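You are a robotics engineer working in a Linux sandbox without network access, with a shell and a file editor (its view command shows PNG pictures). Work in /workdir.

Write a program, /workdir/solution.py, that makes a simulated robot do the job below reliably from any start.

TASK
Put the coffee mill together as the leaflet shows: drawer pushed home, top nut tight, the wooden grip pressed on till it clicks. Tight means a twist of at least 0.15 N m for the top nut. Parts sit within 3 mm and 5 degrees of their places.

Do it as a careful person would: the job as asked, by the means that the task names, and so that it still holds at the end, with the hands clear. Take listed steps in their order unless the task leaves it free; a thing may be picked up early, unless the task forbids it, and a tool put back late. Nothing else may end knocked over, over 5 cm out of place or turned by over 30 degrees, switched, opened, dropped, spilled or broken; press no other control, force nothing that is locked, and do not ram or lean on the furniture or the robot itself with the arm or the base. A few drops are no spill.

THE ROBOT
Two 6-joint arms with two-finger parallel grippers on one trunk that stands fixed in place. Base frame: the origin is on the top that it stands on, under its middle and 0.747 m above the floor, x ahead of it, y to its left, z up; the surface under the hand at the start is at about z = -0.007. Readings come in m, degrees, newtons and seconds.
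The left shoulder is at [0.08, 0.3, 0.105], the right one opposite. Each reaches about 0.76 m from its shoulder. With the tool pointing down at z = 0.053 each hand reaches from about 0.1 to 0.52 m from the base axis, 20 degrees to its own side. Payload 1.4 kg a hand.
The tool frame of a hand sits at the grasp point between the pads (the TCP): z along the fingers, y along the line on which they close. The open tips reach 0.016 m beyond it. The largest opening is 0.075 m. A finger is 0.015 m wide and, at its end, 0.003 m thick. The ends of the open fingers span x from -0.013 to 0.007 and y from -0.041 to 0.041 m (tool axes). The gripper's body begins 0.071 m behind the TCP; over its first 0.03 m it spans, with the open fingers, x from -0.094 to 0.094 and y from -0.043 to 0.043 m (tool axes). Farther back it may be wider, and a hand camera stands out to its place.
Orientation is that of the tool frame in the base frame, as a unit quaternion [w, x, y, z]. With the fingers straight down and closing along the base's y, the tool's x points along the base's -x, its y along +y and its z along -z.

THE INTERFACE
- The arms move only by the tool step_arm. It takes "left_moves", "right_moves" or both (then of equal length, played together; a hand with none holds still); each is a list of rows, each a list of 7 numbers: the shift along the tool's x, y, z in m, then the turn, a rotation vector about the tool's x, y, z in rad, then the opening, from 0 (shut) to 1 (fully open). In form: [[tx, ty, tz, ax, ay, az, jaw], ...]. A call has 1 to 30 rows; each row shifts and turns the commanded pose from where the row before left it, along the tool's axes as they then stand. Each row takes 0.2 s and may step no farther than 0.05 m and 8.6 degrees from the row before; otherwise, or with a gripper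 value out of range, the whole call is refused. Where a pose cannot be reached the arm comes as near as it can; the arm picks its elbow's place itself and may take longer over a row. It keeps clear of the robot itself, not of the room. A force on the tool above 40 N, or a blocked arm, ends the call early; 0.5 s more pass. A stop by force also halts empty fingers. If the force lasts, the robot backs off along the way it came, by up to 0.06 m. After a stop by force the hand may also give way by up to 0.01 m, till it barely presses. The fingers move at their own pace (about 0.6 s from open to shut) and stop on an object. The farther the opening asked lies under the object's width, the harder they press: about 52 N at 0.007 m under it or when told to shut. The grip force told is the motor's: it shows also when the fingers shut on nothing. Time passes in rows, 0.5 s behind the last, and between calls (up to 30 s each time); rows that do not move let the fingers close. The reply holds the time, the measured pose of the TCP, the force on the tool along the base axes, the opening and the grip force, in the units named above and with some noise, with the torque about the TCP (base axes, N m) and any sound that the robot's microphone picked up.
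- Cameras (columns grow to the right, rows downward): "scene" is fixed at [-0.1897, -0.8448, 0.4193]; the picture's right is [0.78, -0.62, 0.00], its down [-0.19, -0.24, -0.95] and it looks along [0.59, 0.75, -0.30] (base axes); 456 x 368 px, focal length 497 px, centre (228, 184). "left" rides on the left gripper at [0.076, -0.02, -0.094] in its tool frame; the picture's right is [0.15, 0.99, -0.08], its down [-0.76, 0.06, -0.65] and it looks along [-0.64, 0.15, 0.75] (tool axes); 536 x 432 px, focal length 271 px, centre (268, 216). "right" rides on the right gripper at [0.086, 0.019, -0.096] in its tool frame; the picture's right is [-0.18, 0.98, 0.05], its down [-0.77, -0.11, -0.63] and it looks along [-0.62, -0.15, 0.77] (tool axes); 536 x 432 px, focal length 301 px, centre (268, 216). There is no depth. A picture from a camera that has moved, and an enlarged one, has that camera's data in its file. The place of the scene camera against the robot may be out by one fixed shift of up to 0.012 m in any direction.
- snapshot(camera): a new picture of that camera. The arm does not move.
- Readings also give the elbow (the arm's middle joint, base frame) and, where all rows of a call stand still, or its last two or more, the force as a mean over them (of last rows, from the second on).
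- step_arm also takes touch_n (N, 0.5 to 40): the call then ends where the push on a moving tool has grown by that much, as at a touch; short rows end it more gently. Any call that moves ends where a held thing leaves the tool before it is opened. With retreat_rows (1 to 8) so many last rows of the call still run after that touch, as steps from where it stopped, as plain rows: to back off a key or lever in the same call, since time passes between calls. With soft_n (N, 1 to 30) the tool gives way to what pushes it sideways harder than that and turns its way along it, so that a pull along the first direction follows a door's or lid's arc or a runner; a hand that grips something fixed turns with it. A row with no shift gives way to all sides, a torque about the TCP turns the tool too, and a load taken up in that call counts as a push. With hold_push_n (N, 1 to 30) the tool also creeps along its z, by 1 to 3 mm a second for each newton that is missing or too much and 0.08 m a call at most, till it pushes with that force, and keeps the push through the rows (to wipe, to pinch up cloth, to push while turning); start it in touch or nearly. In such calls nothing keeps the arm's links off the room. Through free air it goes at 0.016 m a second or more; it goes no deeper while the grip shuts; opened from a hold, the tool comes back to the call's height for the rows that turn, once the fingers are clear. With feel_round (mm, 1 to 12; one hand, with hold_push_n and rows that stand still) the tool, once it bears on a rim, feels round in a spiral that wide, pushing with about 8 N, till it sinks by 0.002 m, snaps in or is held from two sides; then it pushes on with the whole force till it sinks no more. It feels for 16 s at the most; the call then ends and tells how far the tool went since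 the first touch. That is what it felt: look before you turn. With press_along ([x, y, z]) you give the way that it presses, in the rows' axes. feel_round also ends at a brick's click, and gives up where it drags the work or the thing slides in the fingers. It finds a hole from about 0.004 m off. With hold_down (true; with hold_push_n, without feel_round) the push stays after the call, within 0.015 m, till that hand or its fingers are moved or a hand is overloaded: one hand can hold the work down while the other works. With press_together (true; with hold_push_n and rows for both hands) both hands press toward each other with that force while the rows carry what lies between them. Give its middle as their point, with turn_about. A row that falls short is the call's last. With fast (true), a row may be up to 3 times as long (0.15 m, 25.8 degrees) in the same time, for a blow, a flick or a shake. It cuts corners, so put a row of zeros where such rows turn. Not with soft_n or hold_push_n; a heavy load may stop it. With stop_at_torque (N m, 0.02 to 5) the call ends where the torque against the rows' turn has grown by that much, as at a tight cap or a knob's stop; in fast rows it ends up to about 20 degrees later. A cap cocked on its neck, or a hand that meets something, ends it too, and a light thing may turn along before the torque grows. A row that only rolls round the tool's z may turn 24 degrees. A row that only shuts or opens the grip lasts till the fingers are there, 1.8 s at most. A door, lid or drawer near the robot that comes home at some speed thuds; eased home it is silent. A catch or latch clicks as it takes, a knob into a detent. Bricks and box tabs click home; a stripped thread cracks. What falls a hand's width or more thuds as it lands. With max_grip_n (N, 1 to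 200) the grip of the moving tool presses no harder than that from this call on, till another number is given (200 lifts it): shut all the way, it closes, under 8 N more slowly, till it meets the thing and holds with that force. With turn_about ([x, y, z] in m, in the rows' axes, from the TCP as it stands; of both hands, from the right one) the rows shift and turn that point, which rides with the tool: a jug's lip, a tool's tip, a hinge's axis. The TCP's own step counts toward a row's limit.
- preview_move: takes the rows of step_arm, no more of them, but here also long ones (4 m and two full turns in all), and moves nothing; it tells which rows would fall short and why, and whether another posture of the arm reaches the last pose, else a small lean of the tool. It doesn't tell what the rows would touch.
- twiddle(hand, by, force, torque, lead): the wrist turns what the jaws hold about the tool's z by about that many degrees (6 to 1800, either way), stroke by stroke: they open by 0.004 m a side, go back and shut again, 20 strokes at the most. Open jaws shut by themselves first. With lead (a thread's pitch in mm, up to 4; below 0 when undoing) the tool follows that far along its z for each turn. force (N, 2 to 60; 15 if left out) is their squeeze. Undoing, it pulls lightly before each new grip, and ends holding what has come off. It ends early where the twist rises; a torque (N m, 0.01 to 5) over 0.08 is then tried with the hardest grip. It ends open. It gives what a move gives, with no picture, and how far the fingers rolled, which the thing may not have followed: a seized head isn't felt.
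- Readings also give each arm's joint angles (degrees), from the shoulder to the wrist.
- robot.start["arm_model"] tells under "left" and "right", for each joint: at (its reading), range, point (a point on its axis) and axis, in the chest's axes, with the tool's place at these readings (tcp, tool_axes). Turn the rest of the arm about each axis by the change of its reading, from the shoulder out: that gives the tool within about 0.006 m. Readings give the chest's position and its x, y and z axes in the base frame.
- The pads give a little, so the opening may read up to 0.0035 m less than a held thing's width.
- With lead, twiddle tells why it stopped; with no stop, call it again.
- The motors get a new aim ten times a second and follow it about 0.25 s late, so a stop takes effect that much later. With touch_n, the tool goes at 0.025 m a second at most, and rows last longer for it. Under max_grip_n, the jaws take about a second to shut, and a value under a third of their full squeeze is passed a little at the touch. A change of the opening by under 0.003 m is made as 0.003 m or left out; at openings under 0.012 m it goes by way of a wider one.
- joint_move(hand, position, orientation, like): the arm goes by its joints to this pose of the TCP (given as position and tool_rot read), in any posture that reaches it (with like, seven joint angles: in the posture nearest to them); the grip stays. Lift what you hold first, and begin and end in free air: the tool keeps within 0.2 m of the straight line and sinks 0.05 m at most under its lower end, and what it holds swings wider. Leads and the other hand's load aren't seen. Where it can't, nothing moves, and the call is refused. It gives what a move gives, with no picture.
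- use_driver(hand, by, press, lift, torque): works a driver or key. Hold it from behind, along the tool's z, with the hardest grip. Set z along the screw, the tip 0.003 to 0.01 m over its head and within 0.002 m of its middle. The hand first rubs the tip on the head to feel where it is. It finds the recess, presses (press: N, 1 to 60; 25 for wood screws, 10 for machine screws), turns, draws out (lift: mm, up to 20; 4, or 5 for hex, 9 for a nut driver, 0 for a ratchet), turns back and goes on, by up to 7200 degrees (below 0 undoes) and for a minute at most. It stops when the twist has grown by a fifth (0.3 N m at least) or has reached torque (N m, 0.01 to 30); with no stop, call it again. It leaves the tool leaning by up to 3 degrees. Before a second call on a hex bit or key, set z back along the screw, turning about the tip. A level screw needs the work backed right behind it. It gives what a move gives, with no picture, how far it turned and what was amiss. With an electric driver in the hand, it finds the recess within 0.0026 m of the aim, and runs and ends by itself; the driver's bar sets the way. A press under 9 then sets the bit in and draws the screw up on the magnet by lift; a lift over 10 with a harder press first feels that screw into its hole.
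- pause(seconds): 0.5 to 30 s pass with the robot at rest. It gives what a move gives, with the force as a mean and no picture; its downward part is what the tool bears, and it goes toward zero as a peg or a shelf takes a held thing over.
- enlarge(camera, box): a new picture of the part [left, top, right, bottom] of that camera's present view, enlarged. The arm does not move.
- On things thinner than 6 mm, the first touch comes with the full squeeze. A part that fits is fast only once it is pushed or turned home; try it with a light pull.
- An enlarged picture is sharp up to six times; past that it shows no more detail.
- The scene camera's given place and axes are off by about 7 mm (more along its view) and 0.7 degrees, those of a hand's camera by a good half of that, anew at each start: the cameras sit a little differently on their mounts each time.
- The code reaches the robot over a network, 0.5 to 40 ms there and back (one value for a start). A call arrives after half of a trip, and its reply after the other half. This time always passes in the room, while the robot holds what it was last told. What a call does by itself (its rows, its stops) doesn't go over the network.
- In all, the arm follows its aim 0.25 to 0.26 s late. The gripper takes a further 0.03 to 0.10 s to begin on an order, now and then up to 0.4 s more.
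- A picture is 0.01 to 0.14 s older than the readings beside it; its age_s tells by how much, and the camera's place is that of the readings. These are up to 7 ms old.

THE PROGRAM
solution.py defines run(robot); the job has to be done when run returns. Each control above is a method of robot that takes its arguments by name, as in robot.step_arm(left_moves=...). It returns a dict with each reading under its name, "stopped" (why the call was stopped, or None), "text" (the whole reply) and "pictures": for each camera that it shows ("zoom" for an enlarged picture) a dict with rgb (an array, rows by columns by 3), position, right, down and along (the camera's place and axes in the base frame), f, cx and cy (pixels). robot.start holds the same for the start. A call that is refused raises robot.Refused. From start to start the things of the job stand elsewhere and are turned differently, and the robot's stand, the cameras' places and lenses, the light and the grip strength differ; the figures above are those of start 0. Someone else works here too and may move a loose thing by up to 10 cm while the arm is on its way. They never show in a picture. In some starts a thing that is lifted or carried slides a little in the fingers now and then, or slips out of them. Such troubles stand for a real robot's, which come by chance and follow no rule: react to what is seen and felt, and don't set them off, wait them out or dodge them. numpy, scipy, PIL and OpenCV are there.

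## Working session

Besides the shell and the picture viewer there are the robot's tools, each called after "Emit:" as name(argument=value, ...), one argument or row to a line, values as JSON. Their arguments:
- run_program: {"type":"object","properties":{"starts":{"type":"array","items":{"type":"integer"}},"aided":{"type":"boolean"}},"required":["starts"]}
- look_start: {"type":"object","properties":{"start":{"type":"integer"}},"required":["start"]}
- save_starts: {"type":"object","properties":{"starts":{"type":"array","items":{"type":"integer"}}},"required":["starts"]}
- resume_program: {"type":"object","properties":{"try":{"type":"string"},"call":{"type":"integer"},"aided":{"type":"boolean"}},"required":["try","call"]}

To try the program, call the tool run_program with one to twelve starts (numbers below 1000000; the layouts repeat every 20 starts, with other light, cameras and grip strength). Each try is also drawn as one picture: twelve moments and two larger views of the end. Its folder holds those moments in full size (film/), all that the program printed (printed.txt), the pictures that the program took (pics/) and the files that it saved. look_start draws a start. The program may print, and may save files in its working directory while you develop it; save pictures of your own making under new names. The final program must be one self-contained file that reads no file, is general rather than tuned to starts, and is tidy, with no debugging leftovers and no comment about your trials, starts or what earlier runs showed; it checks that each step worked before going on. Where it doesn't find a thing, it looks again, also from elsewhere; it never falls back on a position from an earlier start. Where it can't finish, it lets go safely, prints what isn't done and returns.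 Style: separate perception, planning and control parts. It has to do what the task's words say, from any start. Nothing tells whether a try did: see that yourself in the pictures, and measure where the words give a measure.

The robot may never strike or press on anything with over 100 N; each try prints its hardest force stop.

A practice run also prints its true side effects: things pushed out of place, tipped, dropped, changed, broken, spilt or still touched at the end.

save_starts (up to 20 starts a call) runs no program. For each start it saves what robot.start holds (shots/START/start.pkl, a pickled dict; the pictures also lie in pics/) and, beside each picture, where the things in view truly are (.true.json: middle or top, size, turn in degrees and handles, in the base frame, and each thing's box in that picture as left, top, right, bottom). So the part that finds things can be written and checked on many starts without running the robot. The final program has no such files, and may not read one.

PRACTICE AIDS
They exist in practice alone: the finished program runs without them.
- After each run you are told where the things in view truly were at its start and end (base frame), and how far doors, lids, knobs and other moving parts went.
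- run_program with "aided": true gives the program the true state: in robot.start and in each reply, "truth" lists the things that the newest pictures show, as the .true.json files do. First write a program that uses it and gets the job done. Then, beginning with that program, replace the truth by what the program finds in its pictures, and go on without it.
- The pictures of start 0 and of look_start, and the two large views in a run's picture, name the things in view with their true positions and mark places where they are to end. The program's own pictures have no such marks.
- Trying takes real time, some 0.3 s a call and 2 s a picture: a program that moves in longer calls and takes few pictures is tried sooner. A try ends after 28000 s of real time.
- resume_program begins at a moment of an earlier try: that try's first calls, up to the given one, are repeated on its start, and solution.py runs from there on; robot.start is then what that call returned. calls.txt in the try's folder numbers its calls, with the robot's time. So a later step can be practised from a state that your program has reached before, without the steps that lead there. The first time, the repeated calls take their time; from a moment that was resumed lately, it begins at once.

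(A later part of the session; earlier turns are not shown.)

```bash
cd /workdir && cat src/40_scene.py src/42_tracking.py; cat st; cat dev/t.py; cat solution.py
```

```text
# ---------------------------------------------------------------------------
# Perception: the scene
# ---------------------------------------------------------------------------

@dataclass
class Looks:
    """How a part shows in the pictures."""
    support: float  # the share of its edges that the pictures have to confirm
    period: int = 1  # the turn (degrees) after which its outline is much the same
    twins: int = 1  # how many turns are easily taken for each other
    tint: tuple = None


LOOKS = {  # in the order in which they are looked for
    "mill": Looks(0.38, 90, 4),
    "hopper": Looks(0.33),
    "lid": Looks(0.48),
    "drawer": Looks(0.42, 360, 2),
    "crank": Looks(0.42, 360, 2, (-1.35, -0.04, -0.12)),
    "collar": Looks(0.42, tint=(-0.35, 0.15, 0.7)),
    "holder": Looks(0.55, 90, tint=(-0.3, 0.13, 0.16)),
    "grip": Looks(0.55, 360, 2, (-0.4, 0.26, 0.36)),
    "nut": Looks(0.45, tint=(-0.25, 0.17, 0.72)),
    "ring": Looks(0.34, 180, tint=(-1.05, 0, 0)),
    "shaft": Looks(0.4, 360)}
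RESTS = {name: [0] for name in LOOKS} | {  # how far (degrees) each part may lie tipped, the likeliest first
    "grip": [77, 0], "shaft": [95], "nut": [0, 90, 180], "collar": [0, 90], "ring": [0, 90, 180], "hopper": [0, 80]}
LEANS = {name: [18, 36, 58] for name in LOOKS} | {  # and how far when it has fallen against something
    "drawer": [17, -17, 34, -34], "crank": [15, -15, 30, -30], "shaft": [79, 111, 62, 128], "grip": [100]}
TINT_SPREAD = np.array([0.35, 0.08, 0.16])
SHAFT_IN_HOLDER = 6.3 * MM


def settled(body):
    """The body's pose, raised or lowered till it rests on the table."""
    edges = body.shape.edges
    return lifted(body.pose, -(apply(body.pose, edges[:, :3] * body.scale)[:, 2] - edges[:, 13] * body.scale).min())


def lying(body):
    return abs(body.pose[2, 2]) < 0.8


def yaw_on(mill, pose):
    return heading((inverse(mill.pose) @ pose)[..., :3, 0])


def doorway(x, y, z):
    return (np.abs(x) < 31) & (y < -43) & (z > 14) & (z < 50)


class Scene:
    """Where the parts are, in a frame whose z = 0 is the table."""

    def __init__(self):
        self.parts = {}
        self.room = None
        self.stack = []  # the mill and the parts that are on it
        self.lost = set()  # the names of the parts that aren't where they were last seen
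        self.fallen = set()  # and of those that may not rest flat on the table

    def name_of(self, body):
        return next(name for name, part in self.parts.items() if part is body)

    def group(self, name):
        """A part, and those that go wherever it goes."""
        if name == "mill" and self.stack:
            return self.stack
        if name in ("holder", "shaft") and "shaft" in self.parts:
            holder, shaft = self.parts["holder"], self.parts["shaft"]
            if holder.distance(shaft.point([(0, 0, 5)]))[0] < -8 * MM:
                return [holder, shaft] if name == "holder" else [shaft, holder]
        return [self.parts[name]] if name in self.parts else []

    def put(self, name, found):
        """Takes note of where a part has been found."""
        motion = found.pose @ inverse(self.parts.setdefault(name, found).pose)
        for body in self.group(name)[:1 if name == "shaft" else None]:
            body.pose = motion @ body.pose
        self.lost.discard(name)
        if name == "mill" and not self.stack:
            self.stack.append(found)
        if name == "holder" and "shaft" not in self.parts:
            self.put("shaft", Body(SHAPES["shaft"], lifted(found.pose, SHAFT_IN_HOLDER), found.scale))

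    def lose(self, name):
        self.lost.add(self.name_of(self.group(name)[-1]) if name == "shaft" else name)
        self.fallen |= self.lost - {"mill", "holder"}
        if self.parts[name] in self.stack[1:]:
            self.stack.remove(self.parts[name])
        return Trouble(f"the {name} isn't where it was")

    def search_lost(self, volume):
        """Looks for the lost parts on the table; returns the names of those that it finds."""
        names = []
        for name in LOOKS:
            if name in self.lost and (found := self.search(name, volume)):
                self.put(name, found)
                names.append(name)
        return names

    def search(self, name, volume):
        """The best match for a part that lies on the table, or None."""
        looks = LOOKS[name]
        best, best_score = None, looks.support
        leans = itertools.product(LEANS[name] * (name in self.fallen), (0, 1) if name in ("drawer", "crank") else (0,))
        for tip, axis in [*itertools.product(RESTS[name], (0,)), *leans]:
            if best_score > looks.support + 0.2 * (name in self.parts or name == "grip"):
                break
            model = Body(SHAPES[name], turn(axis, tip * DEG), self.parts["mill"].scale if "mill" in self.parts else 1.0)
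            model.pose = settled(model)
            step = 3 * MM / norm(model.corners()[0] - model.middle())
            for pose in volume.candidates(model, np.arange(0, (360 if tip % 180 else looks.period) * DEG, step)):
                for body, score in self.matches(name, model.at(pose), volume.views):
                    score -= 0.03 * (tip != RESTS[name][0])
                    if score > best_score:
                        best, best_score = body, score
        dbg("search", name, best_score, None if best is None else np.r_[best.middle() / MM, lean(best.pose) / DEG])  #DBG
        return best

    def matches(self, name, guess, views):
        """Fits a part from a guess at its pose, in each of the turns that look alike; yields it with its score."""
        looks, group, middle = LOOKS[name], self.group(name), guess.middle()
        others = [body for other, body in self.parts.items() if body not in group and other not in self.lost]
        views = nearest_views(views, middle, 20 if name == "mill" else 9)
        fallen = name in self.fallen
        if len(views) < 2 or any(other.distance(guess.skin()).min() < -(1.5 + 5 * fallen) * MM
                                 or norm(other.middle() - middle) < 12 * MM for other in others):
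            return
        odd = norm((tint(guess, views) - looks.tint) / TINT_SPREAD) if looks.tint else 0
        twins = 2 if lying(guess) else looks.twins
        for yaw in np.arange(twins if odd < 7 else 0) * 2 * np.pi / twins:
            body = guess.at(about(middle, turn(2, yaw)) @ guess.pose)
            bodies = [body] + [rider.at(body.pose @ inverse(group[0].pose) @ rider.pose) for rider in group[1:]]
            freedom = Freedom(bodies, spread(3, 2, 4 * fallen, 5 * (lying(guess) or looks.period > 1)), middle)
            try:
                fit = Fit(bodies, views, [freedom], others, 0.015 * ("mill" not in self.parts)).run()
            except Trouble:
                continue
            score = fit.support(body if name == "holder" else None) - 0.06 * max(odd - 2, 0)
            if name == "mill" and len(bodies) > 1:
                score -= 0.1 * abs(wrap(yaw_on(group[0], body.pose)))
            elif name == "mill":
                confirmed, visible = fit.tally(where=doorway)
                score += 0.3 * (confirmed - 0.35 * visible) / (visible + 40)
            dbg("candidate", name, middle / MM, lean(body.pose) / DEG, fit.support(), score, level=3)  #DBG
            yield body, score

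    def level(self, views, calibrations):
        """Fits the table's plane and the parts' common scale, and makes that plane z = 0."""
        bodies = [body for name, body in self.parts.items() if name != "shaft"]
        height = np.median([(body.pose - settled(body))[2, 3] for body in bodies])
        table = Body(None, shift([0.3, 0, height]))
        for body in bodies:
            body.pose = lifted(settled(body), height)
        freedoms = [Freedom([table, *bodies], spread(0, 2, 0.4, 0))] + [Freedom([b], spread(1.5, 0, 0, 1.5)) for b in bodies]
        for _ in range(2):
            Fit(bodies, views, freedoms, scale_spread=0.015).run(search=False)
        change = shift([0.3, 0, 0]) @ inverse(table.pose)
        for thing in (*bodies, *views):
            thing.pose = change @ thing.pose
        if "shaft" in self.parts:
            holder, shaft = self.parts["holder"], self.parts["shaft"]
            shaft.pose, shaft.scale = lifted(holder.pose, SHAFT_IN_HOLDER), holder.scale
        for calibration in calibrations:
            calibration.told_base = change @ calibration.told_base
        dbg("level", to_twist(table.pose)[2:] / [MM, DEG, DEG, DEG], "scale %.4f" % bodies[0].scale)  #DBG
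        return change
# ---------------------------------------------------------------------------
# Perception: close looks
#
# The first view is that of the working hand. Its camera stays fixed in a fit,
# so that all poses come out as that arm sees them.
# ---------------------------------------------------------------------------

SPINDLE = ("shaft", "collar", "crank", "nut", "grip")  # the parts that turn together


def lugs(x, y, z):
    return (np.abs(x) > 21) & (np.abs(y) < 4)


def lug_scan(name):
    return {"yaws": np.arange(-90, 90, 15) * DEG, "where": lugs} if name == "ring" else {}


def flats(x, y, z):
    return (z > 118.6) & (z < 129.8)


def crank_end(x, y, z):
    return x > 30


def all_round(body):
    """Points around the room that a body takes up as it turns about its axis."""
    return apply(body.pose @ turn(2, ALL_ROUND[::3]) @ inverse(body.pose), body.corners(1.2)).reshape(-1, 3)


def yaw_spread(name, degrees):
    return 0 if name in ROUND else degrees


def refit_standing(scene, name, views, margin=0.0):
    """Refines the pose of a part on the table, with all that goes with it; returns the fit if it is there."""
    body, group = scene.parts[name], scene.group(name)
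    doubt = spread(2.5, 0.6, 0, 4 if lying(body) else yaw_spread(name, 3))
    freedoms = [Freedom(group, doubt + spread(0, 1, 3, 0) * (name in scene.fallen), body.middle())]
    bodies = [body]
    if name == "shaft" and len(group) > 1:
        bodies = group
        freedoms.append(Freedom([body], spread(0.5, 0.5, 1.2, 0)))
    freedoms += camera_freedoms(views[1:])
    return best_fit(bodies, views, freedoms, scene.parts.values(), LOOKS[name].support + margin, **lug_scan(name))


def stack_freedoms(scene, stack, pivot):
    """How the mill may be off with all that is on it, and how its shaft may lean and turn."""
    freedoms = [Freedom(stack, spread(1.5, 1, 0, 0.7), pivot)]
    spindle = [scene.parts[name] for name in SPINDLE if scene.parts[name] in stack]
    if spindle:
        held_upright = scene.parts["hopper"] in stack
        freedoms.append(Freedom(spindle, spread(0.3, 0.2, 0.3 if held_upright else 1.5, 2.5 * held_upright)))
    return freedoms


def refit_held(scene, name, pad, views, over_mill):
    """Refines how a part sits in the hand and, over the mill, where that is; tells whether all of it shows."""
    held, under = scene.parts[name], scene.stack if over_mill else []
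    freedoms = [Freedom([held], spread(1.2, 1.2, 2, yaw_spread(name, 2)), pad)]
    if over_mill:
        freedoms += stack_freedoms(scene, under, pad)
    fit = best_fit([held, *under], views, freedoms + camera_freedoms(views[1:]), (), LOOKS[name].support - 0.05)
    if fit is not None and over_mill and name == "grip":
        return fit.support(scene.parts["crank"], crank_end) > 0.3
    return fit is not None and fit.support() > 0.3


def refit_mounted(scene, name, views, yaws=(), where=None, margin=-0.08):
    """Refines the pose of a part on the mill against the parts under it; returns the fit if it is there."""
    body = scene.parts[name]
    under = [other for other in scene.stack if other is not body]
    freedoms = [Freedom([body], spread(1, 1.5, 2, yaw_spread(name, 4))), *stack_freedoms(scene, [*under, body], None),
                *camera_freedoms(views[1:])]
    return best_fit([body, *under], views, freedoms, (), LOOKS[name].support + margin, yaws, where)


def refit_flats(scene, views):
    """Finds how the shaft is turned; tells whether it is there."""
    shaft = scene.parts["shaft"]
    return refit_mounted(scene, "shaft", views) and best_fit(
        [shaft], views, [Freedom([shaft], spread(0.15, 0.15, 0, 3))], scene.stack, 0.3, np.arange(0, 60, 6) * DEG, flats)


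def refit_crank(scene, views):
    """Finds which way the crank on the mill points; tells whether it is there."""
    fit = refit_mounted(scene, "crank", views, ALL_ROUND, crank_end)
    return fit is not None and fit.support(scene.parts["crank"], crank_end) > 0.4


def refit_fallen(scene, name, views):
    """Fits a part that may have dropped into its seat, or nearly; tells whether it is there."""
    if len(scene.group(name)) > 1:
        return refit_standing(scene, name, views, 0.05)
    if name == "crank":
        return refit_crank(scene, views)
    return refit_mounted(scene, name, views, **lug_scan(name), margin=0.05)
#!/bin/bash
# st "ARGS": dev stub
cat > /workdir/solution.py <<EOF
import sys; sys.path.insert(0,'/workdir/dev')
from t import *
def run(robot): full(robot,$1)
EOF
import harness as H, lib, traceback, time
from lib import *
from harness import dbg,dbg_mark,rel
def start(robot,resume=None): return H.begin(robot,resume)
def dropper(drops):
    enter=Handler.enter
    def f(s,arm,way,opening=0):
        name=s.scene.name_of(arm.load) if arm.load is not None else None
        if name not in drops: return enter(s,arm,way,opening)
        share=drops.pop(name); route=s.planner.route(arm,arm.joints_at(way[0]))
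        path=np.vstack([paced(a,b,.9) for a,b in itertools.pairwise([arm.q,*route])]); k=int(share*len(path)); path=path[:k+3]
        rows=arm.rows(arm.aims_along(path))
        for r in rows[-4:]: r[6]=min(1,(arm.gap+.012)/.075)
        for i in range(0,len(rows),30): s.rig.reply=s.rig.robot.step_arm(**{arm.side+'_moves':rows[i:i+30]})
        arm.update(s.rig.reply); dbg('TEXT dropped',name,arm.load.pose[:3,3]/MM); s.rig.set_gap(arm,0)
        raise Trouble('dropped')
    Handler.enter=f
def full(robot,resume=None,until=None,attempts=None,drops=None):
    if drops: dropper(dict(drops))
    if isinstance(resume,list):
        from ld import load
        def off(r):
            j=load(*r)[0]; return sum(norm(a.read-read_joints(a.side,robot.start)) for a in j.arms)
        resume=min(resume,key=off)
    P,job=H.begin(robot,resume); t0=time.time()
    if attempts: lib.ATTEMPTS=attempts
    try:
        if job is None: job=Assembly(P); job.survey(); job.title=job.steps()[0][0]
        for a in job.arms: a.anchored=getattr(a,'anchored',False)
        job.planner.whim=0; job.scene.fallen=getattr(job.scene,'fallen',job.scene.lost-{'mill','holder'})
        steps=job.steps(); k=[s[0] for s in steps].index(job.title)
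        if resume and job.count: job.recover()
        for s in steps[k:]:
            if until and until in s[0]: job.title=s[0]; dbg_mark(job,s[0]); return
            job.attempt(*s)
        job.finish(); print('DONE')
    except Trouble as e: print('GAVE UP',job.title,e)
    except Exception: print(traceback.format_exc()[-900:])
    finally: print(P.n,'calls %.0fs'%(time.time()-t0))
import sys; sys.path.insert(0,'/workdir/dev')
from t import *
def run(robot): full(robot,attempts=7)
```

```bash
cd /workdir && cat src/50_planning.py
```

```text
# ---------------------------------------------------------------------------
# Planning: clearance, routes and viewpoints
# ---------------------------------------------------------------------------

FINGER_POINTS = np.array([(x, y, z) for z in (16, 9, 2, -11, -22, -34, -46)
                          for x in np.linspace(7, np.interp(-z, (-16, 11, 34, 46), (-10, -28, -58, -94)), 2 + (16 - z) // 15)
                          for y in (0, np.interp(-z, (-16, 11, 46), (3, 6, 21)))]) * MM
HAND_BALLS = np.array([(x, y, -70, 22) for x in (-84, -58, -32, -6) for y in (-45, -15, 15, 45)]
                      + [(-44, 0, z, 37) for z in (-110, -145, -180)] + [(-82, 0, -100, 26), (10, 0, -118, 14),
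                                                                         (45, 0, -113, 16)]) * MM
TRUNK_BALLS = np.array([(-0.12 * z, 0, z, 0.058) for z in np.arange(0, 0.7, 0.05)])
FOOT_BALLS = np.array([(0, 0, 0, 0.065), *((0, y, -0.075, 0.065) for y in (-0.06, 0, 0.06))])  # from an arm's shoulder
FAR = 0.06  # clearances beyond this count as this


def joint_room(q):
    """How far the joints stay from their limits; negative or NaN where they can't get there."""
    return np.minimum(q - JOINT_MIN, JOINT_MAX - q).min(-1)


def arm_balls(arm, q):
    """Balls (centre and radius) that cover an arm, but for its fingers."""
    joints = apply(arm.calibration.base, arm_points(q))
    shares = [(0, s) for s in (0.4, 0.6, 0.8)] + [(1, s) for s in np.linspace(0, 1, 6)] + [(2, 0.6)]
    links = np.stack([joints[..., k, :] * (1 - s) + joints[..., k + 1, :] * s for k, s in shares], -2)
    wrist_motor = joints[..., 3:, :] - 0.065 * (turn(2, q[..., 0]) @ turn(1, q[..., 1:4].sum(-1)))[..., None, :3, 0]
    camera = apply(arm.calibration.mount, [0, 0, -13 * MM])
    hand = apply(arm.pose_at(q), np.vstack([HAND_BALLS[:, :3], camera]))
    return as_balls(np.concatenate([links, wrist_motor, hand], -2),
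                    np.r_[np.full(len(shares), 0.05), 0.048, HAND_BALLS[:, 3], 0.023])


def as_balls(points, radii=0.0):
    return np.concatenate([points, np.broadcast_to(radii, points.shape[:-1])[..., None]], -1)


def finger_balls(arm, q, gap):
    one = FINGER_POINTS + [0, gap / 2, 0]
    return as_balls(apply(arm.pose_at(q), np.vstack([one, one * [1, -1, 1]])))


def cover(arm, q, gap):
    """Balls that cover a whole arm."""
    return np.concatenate([arm_balls(arm, q), finger_balls(arm, q, gap)[..., ::3, :] + [0, 0, 0, 3 * MM]], -2)


def apart(balls, others):
    """For each row of balls, the least distance to any of the other balls."""
    others = np.reshape(others, (-1, 4))
    gaps = (cdist(balls[..., :3].reshape(-1, 3), others[:, :3]) - others[:, 3]).min(1)
    return (gaps.reshape(balls.shape[:-1]) - balls[..., 3]).min(-1)


def nearest(bodies, balls):
    """For each row of balls, the least distance to any of the bodies."""
    points, radii = balls[..., :3], balls[..., 3]
    out = np.full(points.shape[:-1], FAR)
    for body in bodies:
        corners = body.corners()
        beyond = np.maximum(corners.min(0) - points, points - corners.max(0)).max(-1)
        near = beyond - radii < np.minimum(out.min(-1, keepdims=True), FAR / 2)
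        if near.any():
            out[near] = np.minimum(out[near], body.distance(points[near]) - radii[near])
    return out.min(-1)


def shortfall(value, least, enough):
    """A cost that is 0 where there is enough of something, 1 at the least that will do and infinite below it."""
    return np.where(value >= least, np.maximum(enough - value, 0) / (enough - least), np.inf)


def posture_cost(q):
    """What it costs for joints to be near their limits, or for the arm to reach far; worst of the first axis."""
    reach = norm(tool_pose(q)[..., :2, 3], axis=-1).max(0)
    return 1.8 * shortfall(joint_room(q).min(0), 4 * DEG, 16 * DEG) + np.fmax(reach - 0.42, 0) / 0.08


def levelled(q, verticals):
    """The postures with the tool turned on the spot till given directions (tool axes) point up, where that is in reach."""
    tools = tool_pose(q)
    axes = np.cross(unit(verticals), tools[:, 2, :3])
    angles = np.arctan2(norm(axes, axis=1), (unit(verticals) * tools[:, 2, :3]).sum(1))
    tools[:, :3, :3] @= Rotation.from_rotvec(unit(axes) * angles[:, None]).as_matrix()
    level = joints_for(tools)
    return np.where(np.isfinite(level).all(1, keepdims=True), level, q)


def forced_sway(starts, ends):
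    """How far the joints' limits make a load tip halfway between two postures."""
    verticals = tool_pose(starts)[:, 2, :3] + tool_pose(ends)[:, 2, :3]
    return np.maximum(5 * DEG - joint_room(levelled((starts + ends) / 2, verticals)), 0)


def cheapest(options):
    return min(options, key=lambda option: option.cost, default=None)


def distance_from_site(sites, points):
    """How far some points are from the ground that the mill, its drawer and the hand behind that need."""
    local = apply(inverse(sites), points) / MM
    lane = np.where(local[..., 2] > 14, 155, 100)
    beyond = [np.abs(local[..., :2]) - 64, np.stack([np.abs(local[..., 0]) - 35, np.abs(local[..., 1] + lane) - lane], -1)]
    return norm(np.maximum(beyond, 0), axis=-1).min((0, 2)) * MM


@contextlib.contextmanager
def supposing(thing, attribute, value):
    """Plans as if something were otherwise."""
    real = getattr(thing, attribute)
    setattr(thing, attribute, value)
    try:
        yield
    finally:
        setattr(thing, attribute, real)


class Planner:
    """Finds postures and routes that keep an arm clear of everything."""

    def __init__(self, scene, arms):
        self.scene, self.arms = scene, list(arms)
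        self.random = np.random.default_rng(1)
        self.whim = 0.0  # how much chance goes into the choices, so that one that keeps failing isn't repeated
        postures = self.random.uniform(np.array([-110, -45, 30, 10, -75, -110]) * DEG,
                                       np.array([110, 60, 140, 82, 75, 110]) * DEG, (150000, 6))
        tools = tool_pose(postures)
        sound = (tools[:, 2, 2] < -0.2) & (np.abs(tools[:, 2, 3] - 0.12) < 0.18) & (norm(tools[:, :2, 3], axis=1) > 0.16)
        self.postures, self.tools = postures[sound], tools[sound]

    def other(self, arm):
        return next(other for other in self.arms if other is not arm)

    def clearance(self, arm, q, gap=None, load=None, part=None):
        """Least distance of the arm from all else, for each posture; `load` is a body posed in the tool frame.

        With `part`, the hand is about to take or place that part: the fingers may then come close to things,
        the load may touch what it goes on, and the other arm is taken to make way.
        """
        if gap is None:
            gap = arm.opening if arm.load is None else arm.gap
        solid, tips = arm_balls(arm, q), finger_balls(arm, q, gap)
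        bodies = [body for body in self.scene.parts.values() if body not in (arm.load, part)]
        slack = 0 if part is None else 3 * MM
        out = np.minimum(nearest(bodies + [part] * (load is None and slack > 0), solid), nearest(bodies, tips) + slack)
        if load is not None:
            carried = as_balls(apply(arm.pose_at(q), load.skin()))
            passed = [body for body in bodies if not slack or body not in self.scene.stack]
            out = np.minimum(out, nearest(passed, carried))
            tips = np.concatenate([tips, carried], -2)
        balls = np.concatenate([solid, tips], -2)
        room = self.scene.room.distance(balls[..., :3]) + slack * min(self.whim, 2)
        above_table = balls[..., 2] + 3 * slack * (balls[..., 3] == 0)
        other = self.other(arm)
        robot = [TRUNK_BALLS, FOOT_BALLS + [*arm.shoulder, 0], FOOT_BALLS + [*other.shoulder, 0.02]]
        if part is None:
            robot.append(cover(other, other.q, other.gap))
        moving = np.concatenate([solid[:, 3:], tips[:, ::3]], -2)
        folded = norm(moving[:, 8:, None, :3] - solid[:, None, :3, :3], axis=-1) - moving[:, 8:, 3:] - solid[0, 0, 3]
        return np.min([out, (np.minimum(room, above_table) - balls[..., 3]).min(1), apart(moving, np.vstack(robot)),
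                       folded.min((1, 2))], axis=0)

    def route(self, arm, goal, margin=18 * MM):
        """Joint waypoints to a posture, which keep a load level. Near its ends the route may be as tight as they are."""
        load = None if arm.load is None else arm.load.at(arm.hold)
        ends = np.array([arm.q, goal])
        if not joint_room(goal) > 0:
            raise Trouble(f"a pose is out of the {arm.side} arm's reach")
        tight = self.clearance(arm, ends, load=load) - 1.5 * MM
        weights = np.array([1, 1, 1, 0.6, 0.5, 0.3])
        verticals = unit(np.linspace(*tool_pose(ends)[:, 2, :3], 120))

        def free(a, b):
            q = np.linspace(a, b, 2 + int(norm((b - a) * weights) / (2 * DEG)))
            need = np.minimum(margin, (tight + 0.06 * norm((q[:, None] - ends) * weights, axis=-1)).min(1))
            return all(np.all(self.clearance(arm, q[k::4], load=load) >= need[k::4]) for k in (0, 2, 1, 3) if k < len(q))

        def sway(q):
            return np.arccos((tool_pose(q)[..., 2, :3] @ verticals[::7].T).max(-1).clip(-1, 1)) * (load is not None)

        if sway(ends.mean(0)) < 8 * DEG and free(*ends):
            return [goal]
        raised = arm.joints_at(lifted(arm.pose_at(ends)[:, None], np.array([0.04, 0.09, 0.15]))).reshape(-1, 6)
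        nodes = np.vstack([ends, raised[np.isfinite(raised).all(1)]])
        known = {}
        for scatter, most_sway in zip((0.15, 0.3, 0.5, 0.8), np.array([12, 17, 28, 180]) * DEG):
            fresh = (ends[0] + np.linspace(-0.1, 1.1, len(verticals))[:, None] * (ends[1] - ends[0])
                     + self.random.normal([0, -0.5, -0.3, 0, 0, 0], size=(len(verticals), 6)) * scatter)
            nodes = np.vstack([nodes, fresh if load is None or most_sway > 1 else levelled(fresh, verticals)])
            nodes[2:] = np.clip(nodes[2:], JOINT_MIN + 5 * DEG, JOINT_MAX - 5 * DEG)
            sways = np.maximum(sway((nodes + nodes[:, None]) / 2), np.maximum.outer(sway(nodes), sway(nodes)))
            costs = (cdist(nodes * weights, nodes * weights) + 0.05 + 8 * sways ** 2) * (sways < most_sway)
            shut = self.clearance(arm, nodes, load=load) < np.r_[-1, -1, np.full(len(nodes) - 2, margin)]
            costs[shut] = costs[:, shut] = 0
            for _ in range(120):
                for (i, j), is_free in known.items():
                    costs[i, j] = costs[j, i] = costs[i, j] * is_free
                before = dijkstra(costs, indices=1, return_predecessors=True)[1]
                if before[0] < 0:
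                    break
                chain = [0]
                while chain[-1] != 1:
                    chain.append(before[chain[-1]])
                for pair in itertools.pairwise(chain):
                    if pair not in known:
                        known[pair] = free(*nodes[list(pair)])
                if all(known[pair] for pair in itertools.pairwise(chain)):
                    return list(nodes[chain[1:]])
        raise Trouble(f"no free way for the {arm.side} arm")

    def viewpoint(self, arm, points, distance, elevation, merit=None, blockers=(), keep_off=None, floor=0.06):
        """A free posture from which the hand's camera sees the points.

        `merit` rates the directions from the points to the camera; the arm stays away from the balls `keep_off`
        and above the height `floor`.
        """
        cameras = arm.calibration.base @ self.tools @ arm.calibration.mount
        middle = np.mean(points, axis=0)
        local, offset = apply(inverse(cameras), middle), cameras[:, :3, 3] - middle
        across, down = (local[:, :2] / np.maximum(local[:, 2:], 1e-6)).T
        score = (-((norm(offset, axis=1) - distance) / 0.08) ** 2
                 - ((np.arcsin(unit(offset)[:, 2]) - elevation) / (18 * DEG)) ** 2
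                 - 0.3 * norm(self.postures - arm.q, axis=1) + (merit(unit(offset)) if merit else 0))
        score -= 40 * (np.maximum(np.abs(across) - 0.5, 0) + np.maximum(np.abs(down + 0.25) - 0.2, 0)).clip(max=1)
        score += self.random.uniform(0, 2 * self.whim, len(score))
        best, best_score = None, -np.inf
        for batch in np.argsort(-score)[:6000].reshape(-1, 20):
            if score[batch[0]] < best_score:
                break
            balls = cover(arm, self.postures[batch], 0)
            good = (balls[..., 2] - balls[..., 3])[:, 3:].min(1) > floor
            if keep_off is not None:
                good &= apart(balls, keep_off) > 0.04
            if good.any():
                good &= self.clearance(arm, self.postures[batch], 0) > 22 * MM
            for k in batch[good]:
                score[k] -= 12 * np.mean(np.any([body.hides(points, cameras[k, :3, 3]) for body in blockers], axis=0))
                if score[k] > best_score:
                    best, best_score = k, score[k]
        if best is None:
            raise Trouble(f"no place for the {arm.side} camera to look from")
        dbg("viewpoint", best_score, level=2)  #DBG
        return self.postures[best]

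    def effort(self, arm, paths, gap, part, least=4 * MM):
        """What each of some tool paths to a part costs an arm."""
        q = arm.joints_at(paths.swapaxes(0, 1))
        costs = posture_cost(q) + self.random.uniform(0, self.whim, len(paths))
        live = np.isfinite(costs)
        if live.any():
            space = np.min([self.clearance(arm, some[live], gap, part=part) for some in q], axis=0)
            costs[live] += 2.2 * shortfall(space, least, 3 * least + 3 * MM)
        return costs

    def reach(self, paths, grasps, part):
        """Of some tool paths to a part, one for each of the grasps, the best as a transfer of the bare tool, or None."""
        totals = {arm: grasps.costs + self.effort(arm, paths, grasps.width, part) for arm in self.arms}
        return cheapest(Transfer(arm, grasps.tools[total.argmin()], grasps.width, paths[total.argmin()], total.min())
                        for arm, total in totals.items() if np.isfinite(total.min()))

    def taking(self, arm, body, grasps, least=1.5 * MM):
        tools = body.pose @ grasps.tools
        paths = np.stack([lifted(tools, hover_height(body, tools)), tools], 1)
        return self.effort(arm, paths, opening_for(grasps.width), body, least)

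    def transfer(self, body, grasps, ways, way_costs=0.0):
        """The best arm, grasp and way, or None. A way lists the part's poses from free air to its place."""
        found, weight = [], WEIGHTS.get(self.scene.name_of(body), 0)
        for arm in [arm for arm in self.arms if arm.load is body] or self.arms:
            if arm.load is body:
                grasps = Grasps(inverse(arm.hold)[None], np.zeros(1), grasps.width)
            puts = arm.joints_at(ways.swapaxes(0, 1)[:, :, None] @ grasps.tools)
            costs = grasps.costs + np.reshape(way_costs, (-1, 1)) + posture_cost(puts)
            if arm.load is not body:
                live = np.isfinite(costs).any(0)
                costs[:, live] += self.taking(arm, body, replace(grasps, tools=grasps.tools[live]))
                way, grasp = np.nonzero(np.isfinite(costs))
                takes = arm.joints_at(lifted(body.pose @ grasps.tools, 30 * MM))
                if len(way):
                    costs[way, grasp] += (1 + weight) * forced_sway(takes[grasp], puts[0, way, grasp]) / (40 * DEG)
            order = np.argsort(costs, axis=None)[:min(200, np.isfinite(costs).sum())]
            for way, grasp in zip(*np.unravel_index(order, costs.shape)):
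                load = body.at(inverse(grasps.tools[grasp]))
                if self.clearance(arm, puts[:, way, grasp], grasps.width + 8 * MM, load, body).min() > 3 * MM:
                    found.append(Transfer(arm, grasps.tools[grasp], grasps.width, ways[way], costs[way, grasp]))
                    break
        return cheapest(found)

    def fitting(self, name):
        """The transfer that brings a part to its place on the mill, or None."""
        body = self.scene.parts[name]
        return self.transfer(body, grasps_for(name, body), ways_for(name, self.scene.parts))

    def push(self):
        """The fingertips' way behind the drawer's knob, from well clear of it to just beyond home."""
        options, parts = pushers(), self.scene.parts
        out, up = drawer_out(parts["mill"], parts["drawer"].pose), misplacement("drawer", parts)[1] / MM
        paths = drawer_pose(parts["mill"], [out + 24, out + 8, -6], [8, up, 0]) @ options.tools[:, None]
        return self.reach(paths, options, parts["drawer"])

    def clamp(self):
        options, parts = clamps(self.scene.parts["crank"]), self.scene.parts
        paths = parts["crank"].pose @ options.tools[:, None] @ lifted(np.eye(4), np.array([-40 * MM, 0]))
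        return self.reach(paths, options, parts["grip"])

    def nut_work(self):
        """How to turn the nut and hold the crank back, so that the crank's end stays where it is easy to reach."""
        mill, crank, nut = (self.scene.parts[name] for name in ("mill", "crank", "nut"))
        found = []
        for arm, side, pitch in itertools.product(self.arms, np.array([0, -15, 15]) * DEG, np.array([30, 36]) * DEG):
            helper, yaw = self.other(arm), heading(arm.shoulder - nut.middle()) + side
            way = lifted(nut_tools(nut, yaw, pitch), np.array([28 * MM, 0]))
            q = arm.joints_at(np.concatenate([way, nut_tools(nut, yaw + STROKE, pitch)]))
            cost = posture_cost(q) + (abs(side) + 3 * pitch - 90 * DEG) / (60 * DEG)
            if not np.isfinite(cost) or self.clearance(arm, q, opening_for(24 * MM), part=nut).min() < 5 * MM:
                continue
            swept = cover(arm, q, opening_for(24 * MM))
            for azimuth in heading(helper.shoulder - nut.middle()) + np.arange(-45, 46, 10) * DEG:
                post = post_tools(mill, azimuth)
                post_q = helper.joints_at(post)
                total = cost + posture_cost(post_q) + shortfall(abs(wrap(azimuth - heading(crank.pose[:3, 0]))), 17 * DEG, 25 * DEG)
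                if np.isfinite(total):
                    total += (2 * shortfall(apart(cover(helper, post_q, 0), swept).min(), 8 * MM, 30 * MM)
                              + shortfall(self.clearance(helper, post_q, 0, part=crank).min(), 6 * MM, 20 * MM))
                if np.isfinite(total):
                    found.append(NutWork(arm, way, yaw, pitch, post, azimuth, total))
        return cheapest(found)

    def site(self, fixed):
        """Where the mill should stand, and the names of the parts in the way there; `fixed` ones have to stay."""
        mill = self.scene.parts["mill"]
        grid = np.meshgrid(np.arange(0.255, 0.42, 0.015), np.arange(-0.12, 0.13, 0.015), 0, ALL_ROUND)
        sites = np.concatenate([[mill.pose], (shift(np.stack(grid[:3], -1)) @ turn(2, grid[3])).reshape(-1, 4, 4)])
        reach = np.max([norm(sites[:, :2, 3] - arm.shoulder[:2], axis=1) for arm in self.arms], axis=0)
        costs = np.maximum(reach - 0.39, 0) / 0.025 + norm(sites[:, :2, 3] - mill.pose[:2, 3], axis=1) / 0.3
        costs[1:] += 1.6 + np.abs(wrap(heading(sites[1:, :3, 0]) - heading(mill.pose[:3, 0]))) / np.pi
        costs += shortfall(self.scene.room.distance(apply(sites, mill.shape.skin)).min(1), 18 * MM, 50 * MM)
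        live = np.isfinite(costs)
        with supposing(self.scene, "parts", {}):
            costs[live] += np.min([sum(self.effort(arm, lane_tools(mill.at(sites[live, None]), up), 0, mill.at(shift(-UP)), least)
                                       for up, least in ((0, 5 * MM), (45, 14 * MM))) for arm in self.arms], axis=0)
        crowding = {name: 1.2 * np.minimum(shortfall(distance_from_site(sites, body.skin()), 16 * MM, 45 * MM), 1)
                    for name, body in self.scene.parts.items() if body not in self.scene.stack}
        costs += sum(some * (1 + 9 * (name in fixed) * some ** 4) for name, some in crowding.items())
        best = np.inf, None, []
        for k in np.argsort(costs)[:40]:
            if costs[k] < best[0] - 0.3:
                names = sorted((name for name in crowding if self.hinders(name, mill.at(sites[k]))), key="drawer".__eq__)
                total = costs[k] + sum(20 if name in fixed else 1.2 - crowding[name][k] for name in names)
                best = min(best, (total, sites[k], names), key=lambda option: option[0])
        if best[1] is None:
            raise Trouble("no place where the mill could be worked on")
        dbg("site", best[1][:3, 3] / MM, heading(best[1][:3, 0]) / DEG, "cost", best[0], costs[0], best[2])  #DBG
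        return best[1:]

    def hinders(self, name, mill):
        """Whether a part would be in the way of a mill and its drawer, or too near it to be taken."""
        body, hopper = self.scene.parts[name], self.scene.parts["hopper"]
        space = distance_from_site(mill.pose[None], body.skin())[0]
        if space < 16 * MM or space > 0.1 or name == "holder":
            return space < 16 * MM
        tower = {"mill": mill}
        if name not in ("drawer", "shaft", "ring", "hopper"):
            tower["hopper"] = hopper.at(stacked(mill, [SEATED["hopper"] + 10])[0, 0])
        with supposing(self.scene, "parts", tower):
            return min(self.taking(arm, body, grasps_for(name, body), 5 * MM).min() for arm in self.arms) > 2.2

    def mill_move(self, site):
        """The transfer that brings the mill to its site, turned as nearly right as one grasp allows."""
        mill = self.scene.parts["mill"]
        ways = lifted((site @ turn(2, ALL_ROUND))[:, None], np.array([25 * MM, 0]))
        return self.transfer(mill, grasps_for("mill", mill), ways, 2 * np.abs(wrap(ALL_ROUND)) + 2 * (ALL_ROUND > 0))

    def aside(self, name, site):
        """The transfer that sets a part down clear of the mill's site, where it is easy to take.

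        What has tipped over is stood up if one grasp will do; what is upside down is first tipped onto its side.
        """
        body = self.scene.parts[name]
        tip = min(RESTS[name], key=lambda tip: abs(tip * DEG - lean(body.pose)))
        axes = apply(turn(2, heading(body.pose[:3, 2])) @ turn(1, np.unique([min(tip, 110), RESTS[name][0]]) * DEG), UP)
        models = [body.at(aligned(body.pose, axis)) for axis in axes]
        rests = np.array([shift(-model.middle() * [1, 1, 0]) @ settled(model) for model in models])
        radius = max(norm(body.at(rest).skin()[:, :2], axis=1).max() for rest in rests)
        spots = ground_cells(np.array([[0.1, -0.6], [0.5, 0.61]]), 0.02).reshape(-1, 3)
        others = np.vstack([other.skin() for other in self.scene.parts.values() if other is not body])
        space = np.min([cdist(spots[:, :2], others[:, :2]).min(1), distance_from_site(shift(-spots) @ site, [[0, 0, 0]]),
                        self.scene.room.bare(spots)], axis=0) - radius
        reach = np.min([norm(spots[:, :2] - arm.shoulder[:2], axis=1) for arm in self.arms], axis=0)
        costs = (2 * shortfall(space, 12 * MM, 60 * MM) + ((reach - 0.3) / 0.09) ** 2
                 + norm(spots[:, :2] - body.middle()[:2], axis=1) / 0.3)
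        found = []
        for _ in range(10):
            k = costs.argmin()
            if costs[k] >= min([move.cost - 1 for move in found], default=np.inf):
                break
            poses = shift(spots[k]) @ turn(2, ALL_ROUND[::2]) @ rests[:, None]
            ways = lifted(poses.reshape(-1, 1, 4, 4), np.array([30 * MM, 0]))
            way_costs = costs[k] + np.concatenate([self.follow_up(name, some, site) for some in poses])
            found += filter(None, (self.transfer(body, grasps, ways, way_costs + 0.7 * min(rank, 1))
                                   for rank, grasps in enumerate([grasps_for(name, body), *spare_grasps(name, body)])))
            costs[norm(spots - spots[k], axis=1) < 0.07] = np.inf
        return cheapest(found)

    def follow_up(self, name, poses, site):
        """What it will cost to fit a part from each of some poses all round, if need be after turning it once more."""
        parts, arms, costs = self.scene.parts, [copy.copy(arm) for arm in self.arms], []
        for arm in arms:
            arm.load = None
        for pose in poses[:1] if name in ROUND and lean(poses[0]) < 5 * DEG else poses:
            with supposing(parts["mill"], "pose", site), supposing(parts[name], "pose", pose), supposing(self, "arms", arms):
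                costs.append(getattr(self.fitting(name), "cost", 12))
        turns = np.abs(wrap(ALL_ROUND[::2] - ALL_ROUND[::2, None]))
        return (costs + 3 * (turns > 0) + turns).min(1)
```

```bash
cd /workdir && for s in 119 121 122 123 124; do echo == $s; python3 tmp/h.py 046_start$s | cut -c1-1400; done; cat tmp/h.py
```

```text
== 119
046_start119
 5/350 5/358 4/6 4/14 4/22 4/30 4/38 2/47 4/55 3/63 2/71 1/79 3/87
 2/95 5/101 5/110 5/118 1/126 4/134 4/142 8/150 4/157 6/166 8/173 6/182 8/189
 6/197 8/205 9/214 11/221 12/228 13/237 17/245 16/253 20/261 24/268 23/277 22/284 23/291
 20/298 24/305 28/313 31/321 34/329 35/336 41/345
 35/348 40/358
== 121
046_start121
 7/280 5/289 11/297 12/305 12/314 14/321 13/329 16/337 15/346 19/353 15/1 13/8 17/16
 16/20 18/29 20/37 20/45 20/53 21/61 21/70 15/78 19/85 18/93 19/101 19/109 22/117
 22/118 27/126 45/132
 31/134 40/137
== 122
046_start122
 4/290 4/298 4/307 7/314 7/323 5/331 9/339 9/348 9/355 6/3 5/11 6/19 3/27
 7/32 2/41 7/49 6/57 4/64 6/72 7/80 4/88 5/96 7/104 7/112 0/120 4/128
 5/132 0/141 6/148 7/157 14/164 7/172 9/180 8/188 15/195 18/204 28/209 36/217 36/224
 4/230 7/239 10/246 11/255 11/262 14/270 13/278 15/286 15/294 17/302 18/308 20/316 21/324
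 16/328 18/337 28/345 22/353 24/0 25/7 26/14 18/18 28/23 34/31 30/38 28/46 28/53
 13/53 26/58 25/66 33/69 55/73
 30/75 46/79
== 123
046_start123
 7/283 4/291 7/299 9/307 7/315 6/322 8/331 7/339 10/346 9/354 8/2 7/10 7/18
 7/24 10/33 10/41 6/48 11/56 12/65 4/72 4/80 10/88 7/96 6/104 7/112 6/120
 10/125 8/132 7/140 11/148 11/156 9/164 10/172 10/181 8/188 11/197 13/205 6/213 9/220
 4/224 8/232 7/241 8/249 10/257 12/264 15/272 13/282 8/289 11/296 12/304 8/311 10/319
 7/326 8/334 10/342 12/350 13/358 15/6 13/14 15/21 16/29 18/37 20/45 18/53 18/61
 21/61 25/73 25/81 25/89 30/96 28/104 31/112 32/120 37/127 35/135 34/142 40/149
 21/150 34/158 36/166 46/172
== 124
046_start124
 13/261 10/269 13/278 17/286 15/294 19/301 19/309 20/317 22/325 24/333 28/341 23/349 24/357
 23/359 22/7 27/14 31/22 34/29 31/38 30/44 36/52 34/59 35/68 34/75 39/83
 26/83 42/89
import sys,re,glob
for d in sorted(glob.glob('/workdir/runs/%s*'%sys.argv[1])):
  print(d[-12:],end='')
  for l in open(d+'/log.txt'):
    w=l.split()
    if w[2]=='hard':
        y=re.findall(r'yaw (-?\d+)',l)
        print('\n' if w[3]=='1' else '','%d/%d'%(100*float(w[4]),(int(y[1])-int(y[0]))%360),end='')
  print()
```

```bash
cd /workdir && cat dev/harness.py; for s in 119 121 122 123 124; do grep -E " hard " runs/046_start$s/log.txt | tail -1 | cut -c1-260;  grep -E " level " runs/046_start$s/log.txt | cut -c1-200; done
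```

```text
"""dev only: logging, overlays, checkpoints"""
import sys,os,pickle,time,traceback,copy,glob
import lib,draw,aid
from lib import *
np.set_printoptions(precision=1,suppress=True,linewidth=200)
P=None; LOG=None
class Proxy:
    def __init__(s,robot,n=0): s.r=robot; s.n=n; s.start=robot.start; s.Refused=robot.Refused; s.truth={}; s.t=0; s.last=robot.start; s.note(robot.start)
    def note(s,r):
        s.t=r.get('t',s.t)
        for t in r.get('truth',[]):
            o=s.truth.get(t['name'])
            if o and LOG and t['name'] in aid.NAMES.values() and o['foot_top_z'][0]<.012 and abs(t['foot_top_z'][0]-o['foot_top_z'][0])<.0015 and abs(t['foot_top_z'][0]-s.truth.get('mill body',t)['foot_top_z'][0])<.002 and norm(np.subtract(t['centre'],o['centre']))>.012: dbg('MOVED',t['name'],o['centre'],t['centre'],o['yaw'],t['yaw'])
            elif o and LOG and t['name'] in aid.NAMES.values() and t['name'] not in BUSY and o['foot_top_z'][0]<.012 and (norm(np.subtract(t['centre'],o['centre']))>.0025 or abs(wrap(t['yaw']-o['yaw'],360))>4): dbg('NUDGED',t['name'],'%.0fmm %.0fdeg'%(norm(np.subtract(t['centre'],o['centre']))/MM,wrap(t['yaw']-o['yaw'],360)))
            s.truth[t['name'] if t['name'] not in('tube cap','leaflet') else (t['name'],*np.round(t['centre'],2))]=t
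    def __getattr__(s,name):
        if name.startswith('__'): raise AttributeError(name)
        def f(**k):
            s.n+=1
            r=getattr(s.r,name)(**k); s.note(r); s.last=r
            odd=[l for l in r['text'].split('\n') if l.strip() and not l.startswith(('t:','left_','right_','chest','truth','left joints allow','right joints allow','stops so far','force stops'))]
            if name not in('snapshot','enlarge') and odd and odd!=['Done.']: dbg('TEXT',' | '.join(odd)[:400],level=2)
            return r
        return f
NFIT=[0]; KEEP=os.environ.get('KEEP',1)
def fmt(x): return '%.2f'%x if isinstance(x,(float,np.floating)) else str(x)
BUSY=[]
def dbg(*a,level=1):
    if a[0]=='take': BUSY[:]=[aid.NAMES[a[1]]]
    line='%d %.0fs '%(P.n,P.t)+' '.join(map(fmt,a))
    LOG.write(line+'\n'); LOG.flush()
    if level<1: print(line)
def dbg_state(rig,paths):
    for arm,p in paths.items():
        r=rig.reply; T=arm.tool
        dbg('  ',arm.side[0],'at',T[:3,3]/MM,'miss',(T[:3,3]-arm.pose_at(p[-1])[:3,3])/MM,'dq',(arm.q-p[-1])/DEG,''.join('-0+'[int(s)+1] for s in arm.sense),'F',np.array(r[arm.side+'_ft_force']),'gap %.1f'%(arm.gap/MM),level=3)
def name_of(b): return next((n for n,s in SHAPES.items() if s is b.shape),'x')
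def dbg_fit(fit):
    NFIT[0]+=1; tag='f%04d_%d_%s'%(P.n,NFIT[0],'_'.join(name_of(b) for b in fit.bodies[:2]))
    dbg('fit',tag,' '.join('%s %.2f'%(name_of(b),fit.support(b)) for b in fit.bodies),'|',*[(fit.state*fit.spread)[6*k:6*k+6]/[MM,MM,MM,DEG,DEG,DEG] for k in range(min(4,len(fit.freedoms)))],level=2)
    if len(fit.views)<=5:
        cv2.imwrite(tag+'.jpg',draw.pack([draw.overlay(fit,v) for v in fit.views],1700)[...,::-1],[cv2.IMWRITE_JPEG_QUALITY,90])
class Pk(pickle.Pickler):
    def persistent_id(s,o):
        if isinstance(o,Proxy): return 'robot'
        if isinstance(o,Shape): return next((n for n,x in SHAPES.items() if x is o),None)
class Un(pickle.Unpickler):
    def persistent_load(s,i): return P if i=='robot' else SHAPES[i]
def _vs(self): return {**self.__dict__,'cache':{}}
lib.View.__getstate__=_vs
def dbg_mark(job,name):
    if not isinstance(name,str):
        job.volume=name; Pk(open('vol_%04d.pkl'%P.n,'wb')).dump((job,P.truth,{})); del job.volume; return
    dbg('MARK',name,level=1); job.count=getattr(job,'count',-1)+1 if job.title==name else 0; job.title=name
    Pk(open('ck_%04d.pkl'%P.n,'wb')).dump((job,P.truth,{k:v for k,v in P.start.items()}))
def rel(name,ref='mill'):
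    """true pose of a part against the mill, from the truth (mm, deg)"""
    if not P.truth: return ''
    t,m=P.truth[aid.NAMES[name]],P.truth[aid.NAMES[ref]]; M=aid.truth_body(ref,m,m['size'][2]/.103)
    return 'TRUE %s c=%s yaw %.0f tilt %.0f z %s'%(name,apply(inverse(M.pose),t['centre'])/MM,wrap(t['yaw']-m['yaw'],360),t.get('tilt',0),(np.array(t['foot_top_z'])-m['foot_top_z'][0])/MM)
def begin(robot,resume=None):
    global P,LOG
    P=Proxy(robot,resume[1] if resume else 0); LOG=open('log.txt','w')
    lib.dbg,lib.dbg_fit,lib.dbg_state,lib.dbg_mark,lib.dbg_true=dbg,dbg_fit,dbg_state,dbg_mark,rel
    if not hasattr(lib,'_patched'): draw.patch(lib); lib._patched=1
    if resume:
        job,P.truth,P.start=Un(open(glob.glob('/workdir/runs/%03d*/ck_%04d.pkl'%resume if isinstance(resume[0],int) else '/workdir/runs/%s/ck_%04d.pkl'%resume)[0],'rb')).load()
        return P,job
    return P,None
770 1105s hard 2 0.40 -0.01 22.90 TRUE nut c=[  0.4   2.3 201. ] yaw 38 tilt 1 z [191. 210.] TRUE crank c=[ 33.   25.8 193. ] yaw 36 tilt 1 z [178. 208.]
72 69s level [-4.1  0.1 -0.1 -0. ] scale 1.0138
789 1123s hard 2 0.40 0.01 22.60 TRUE nut c=[ -0.2  -2.7 197. ] yaw 88 tilt 1 z [187. 206.] TRUE crank c=[-28.1 -30.3 190. ] yaw -135 tilt 1 z [175. 204.]
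72 68s level [-3.6  0.2 -0.2 -0. ] scale 0.9961
825 1238s hard 2 0.46 -0.09 21.60 TRUE nut c=[ -2.2   1.1 193. ] yaw 77 tilt 1 z [184. 202.] TRUE crank c=[-37.1  16.6 186. ] yaw 156 tilt 1 z [171. 200.]
72 67s level [-2.   0.1 -0.   0. ] scale 0.9700
828 1190s hard 4 0.46 -0.11 22.60 TRUE nut c=[ -2.2   0.8 201.5] yaw 61 tilt 1 z [192. 211.] TRUE crank c=[-26.6 -32.5 194.5] yaw -127 tilt 1 z [180. 209.]
72 70s level [-3.9  0.1  0.2  0. ] scale 1.0154
746 1082s hard 2 0.42 0.02 22.40 TRUE nut c=[ -2.7   0.2 200. ] yaw 75 tilt 1 z [191. 209.] TRUE crank c=[-41.5  11.1 192. ] yaw 164 tilt 1 z [177. 208.]
72 70s level [-3.  -0.  -0.3  0. ] scale 1.0067
```

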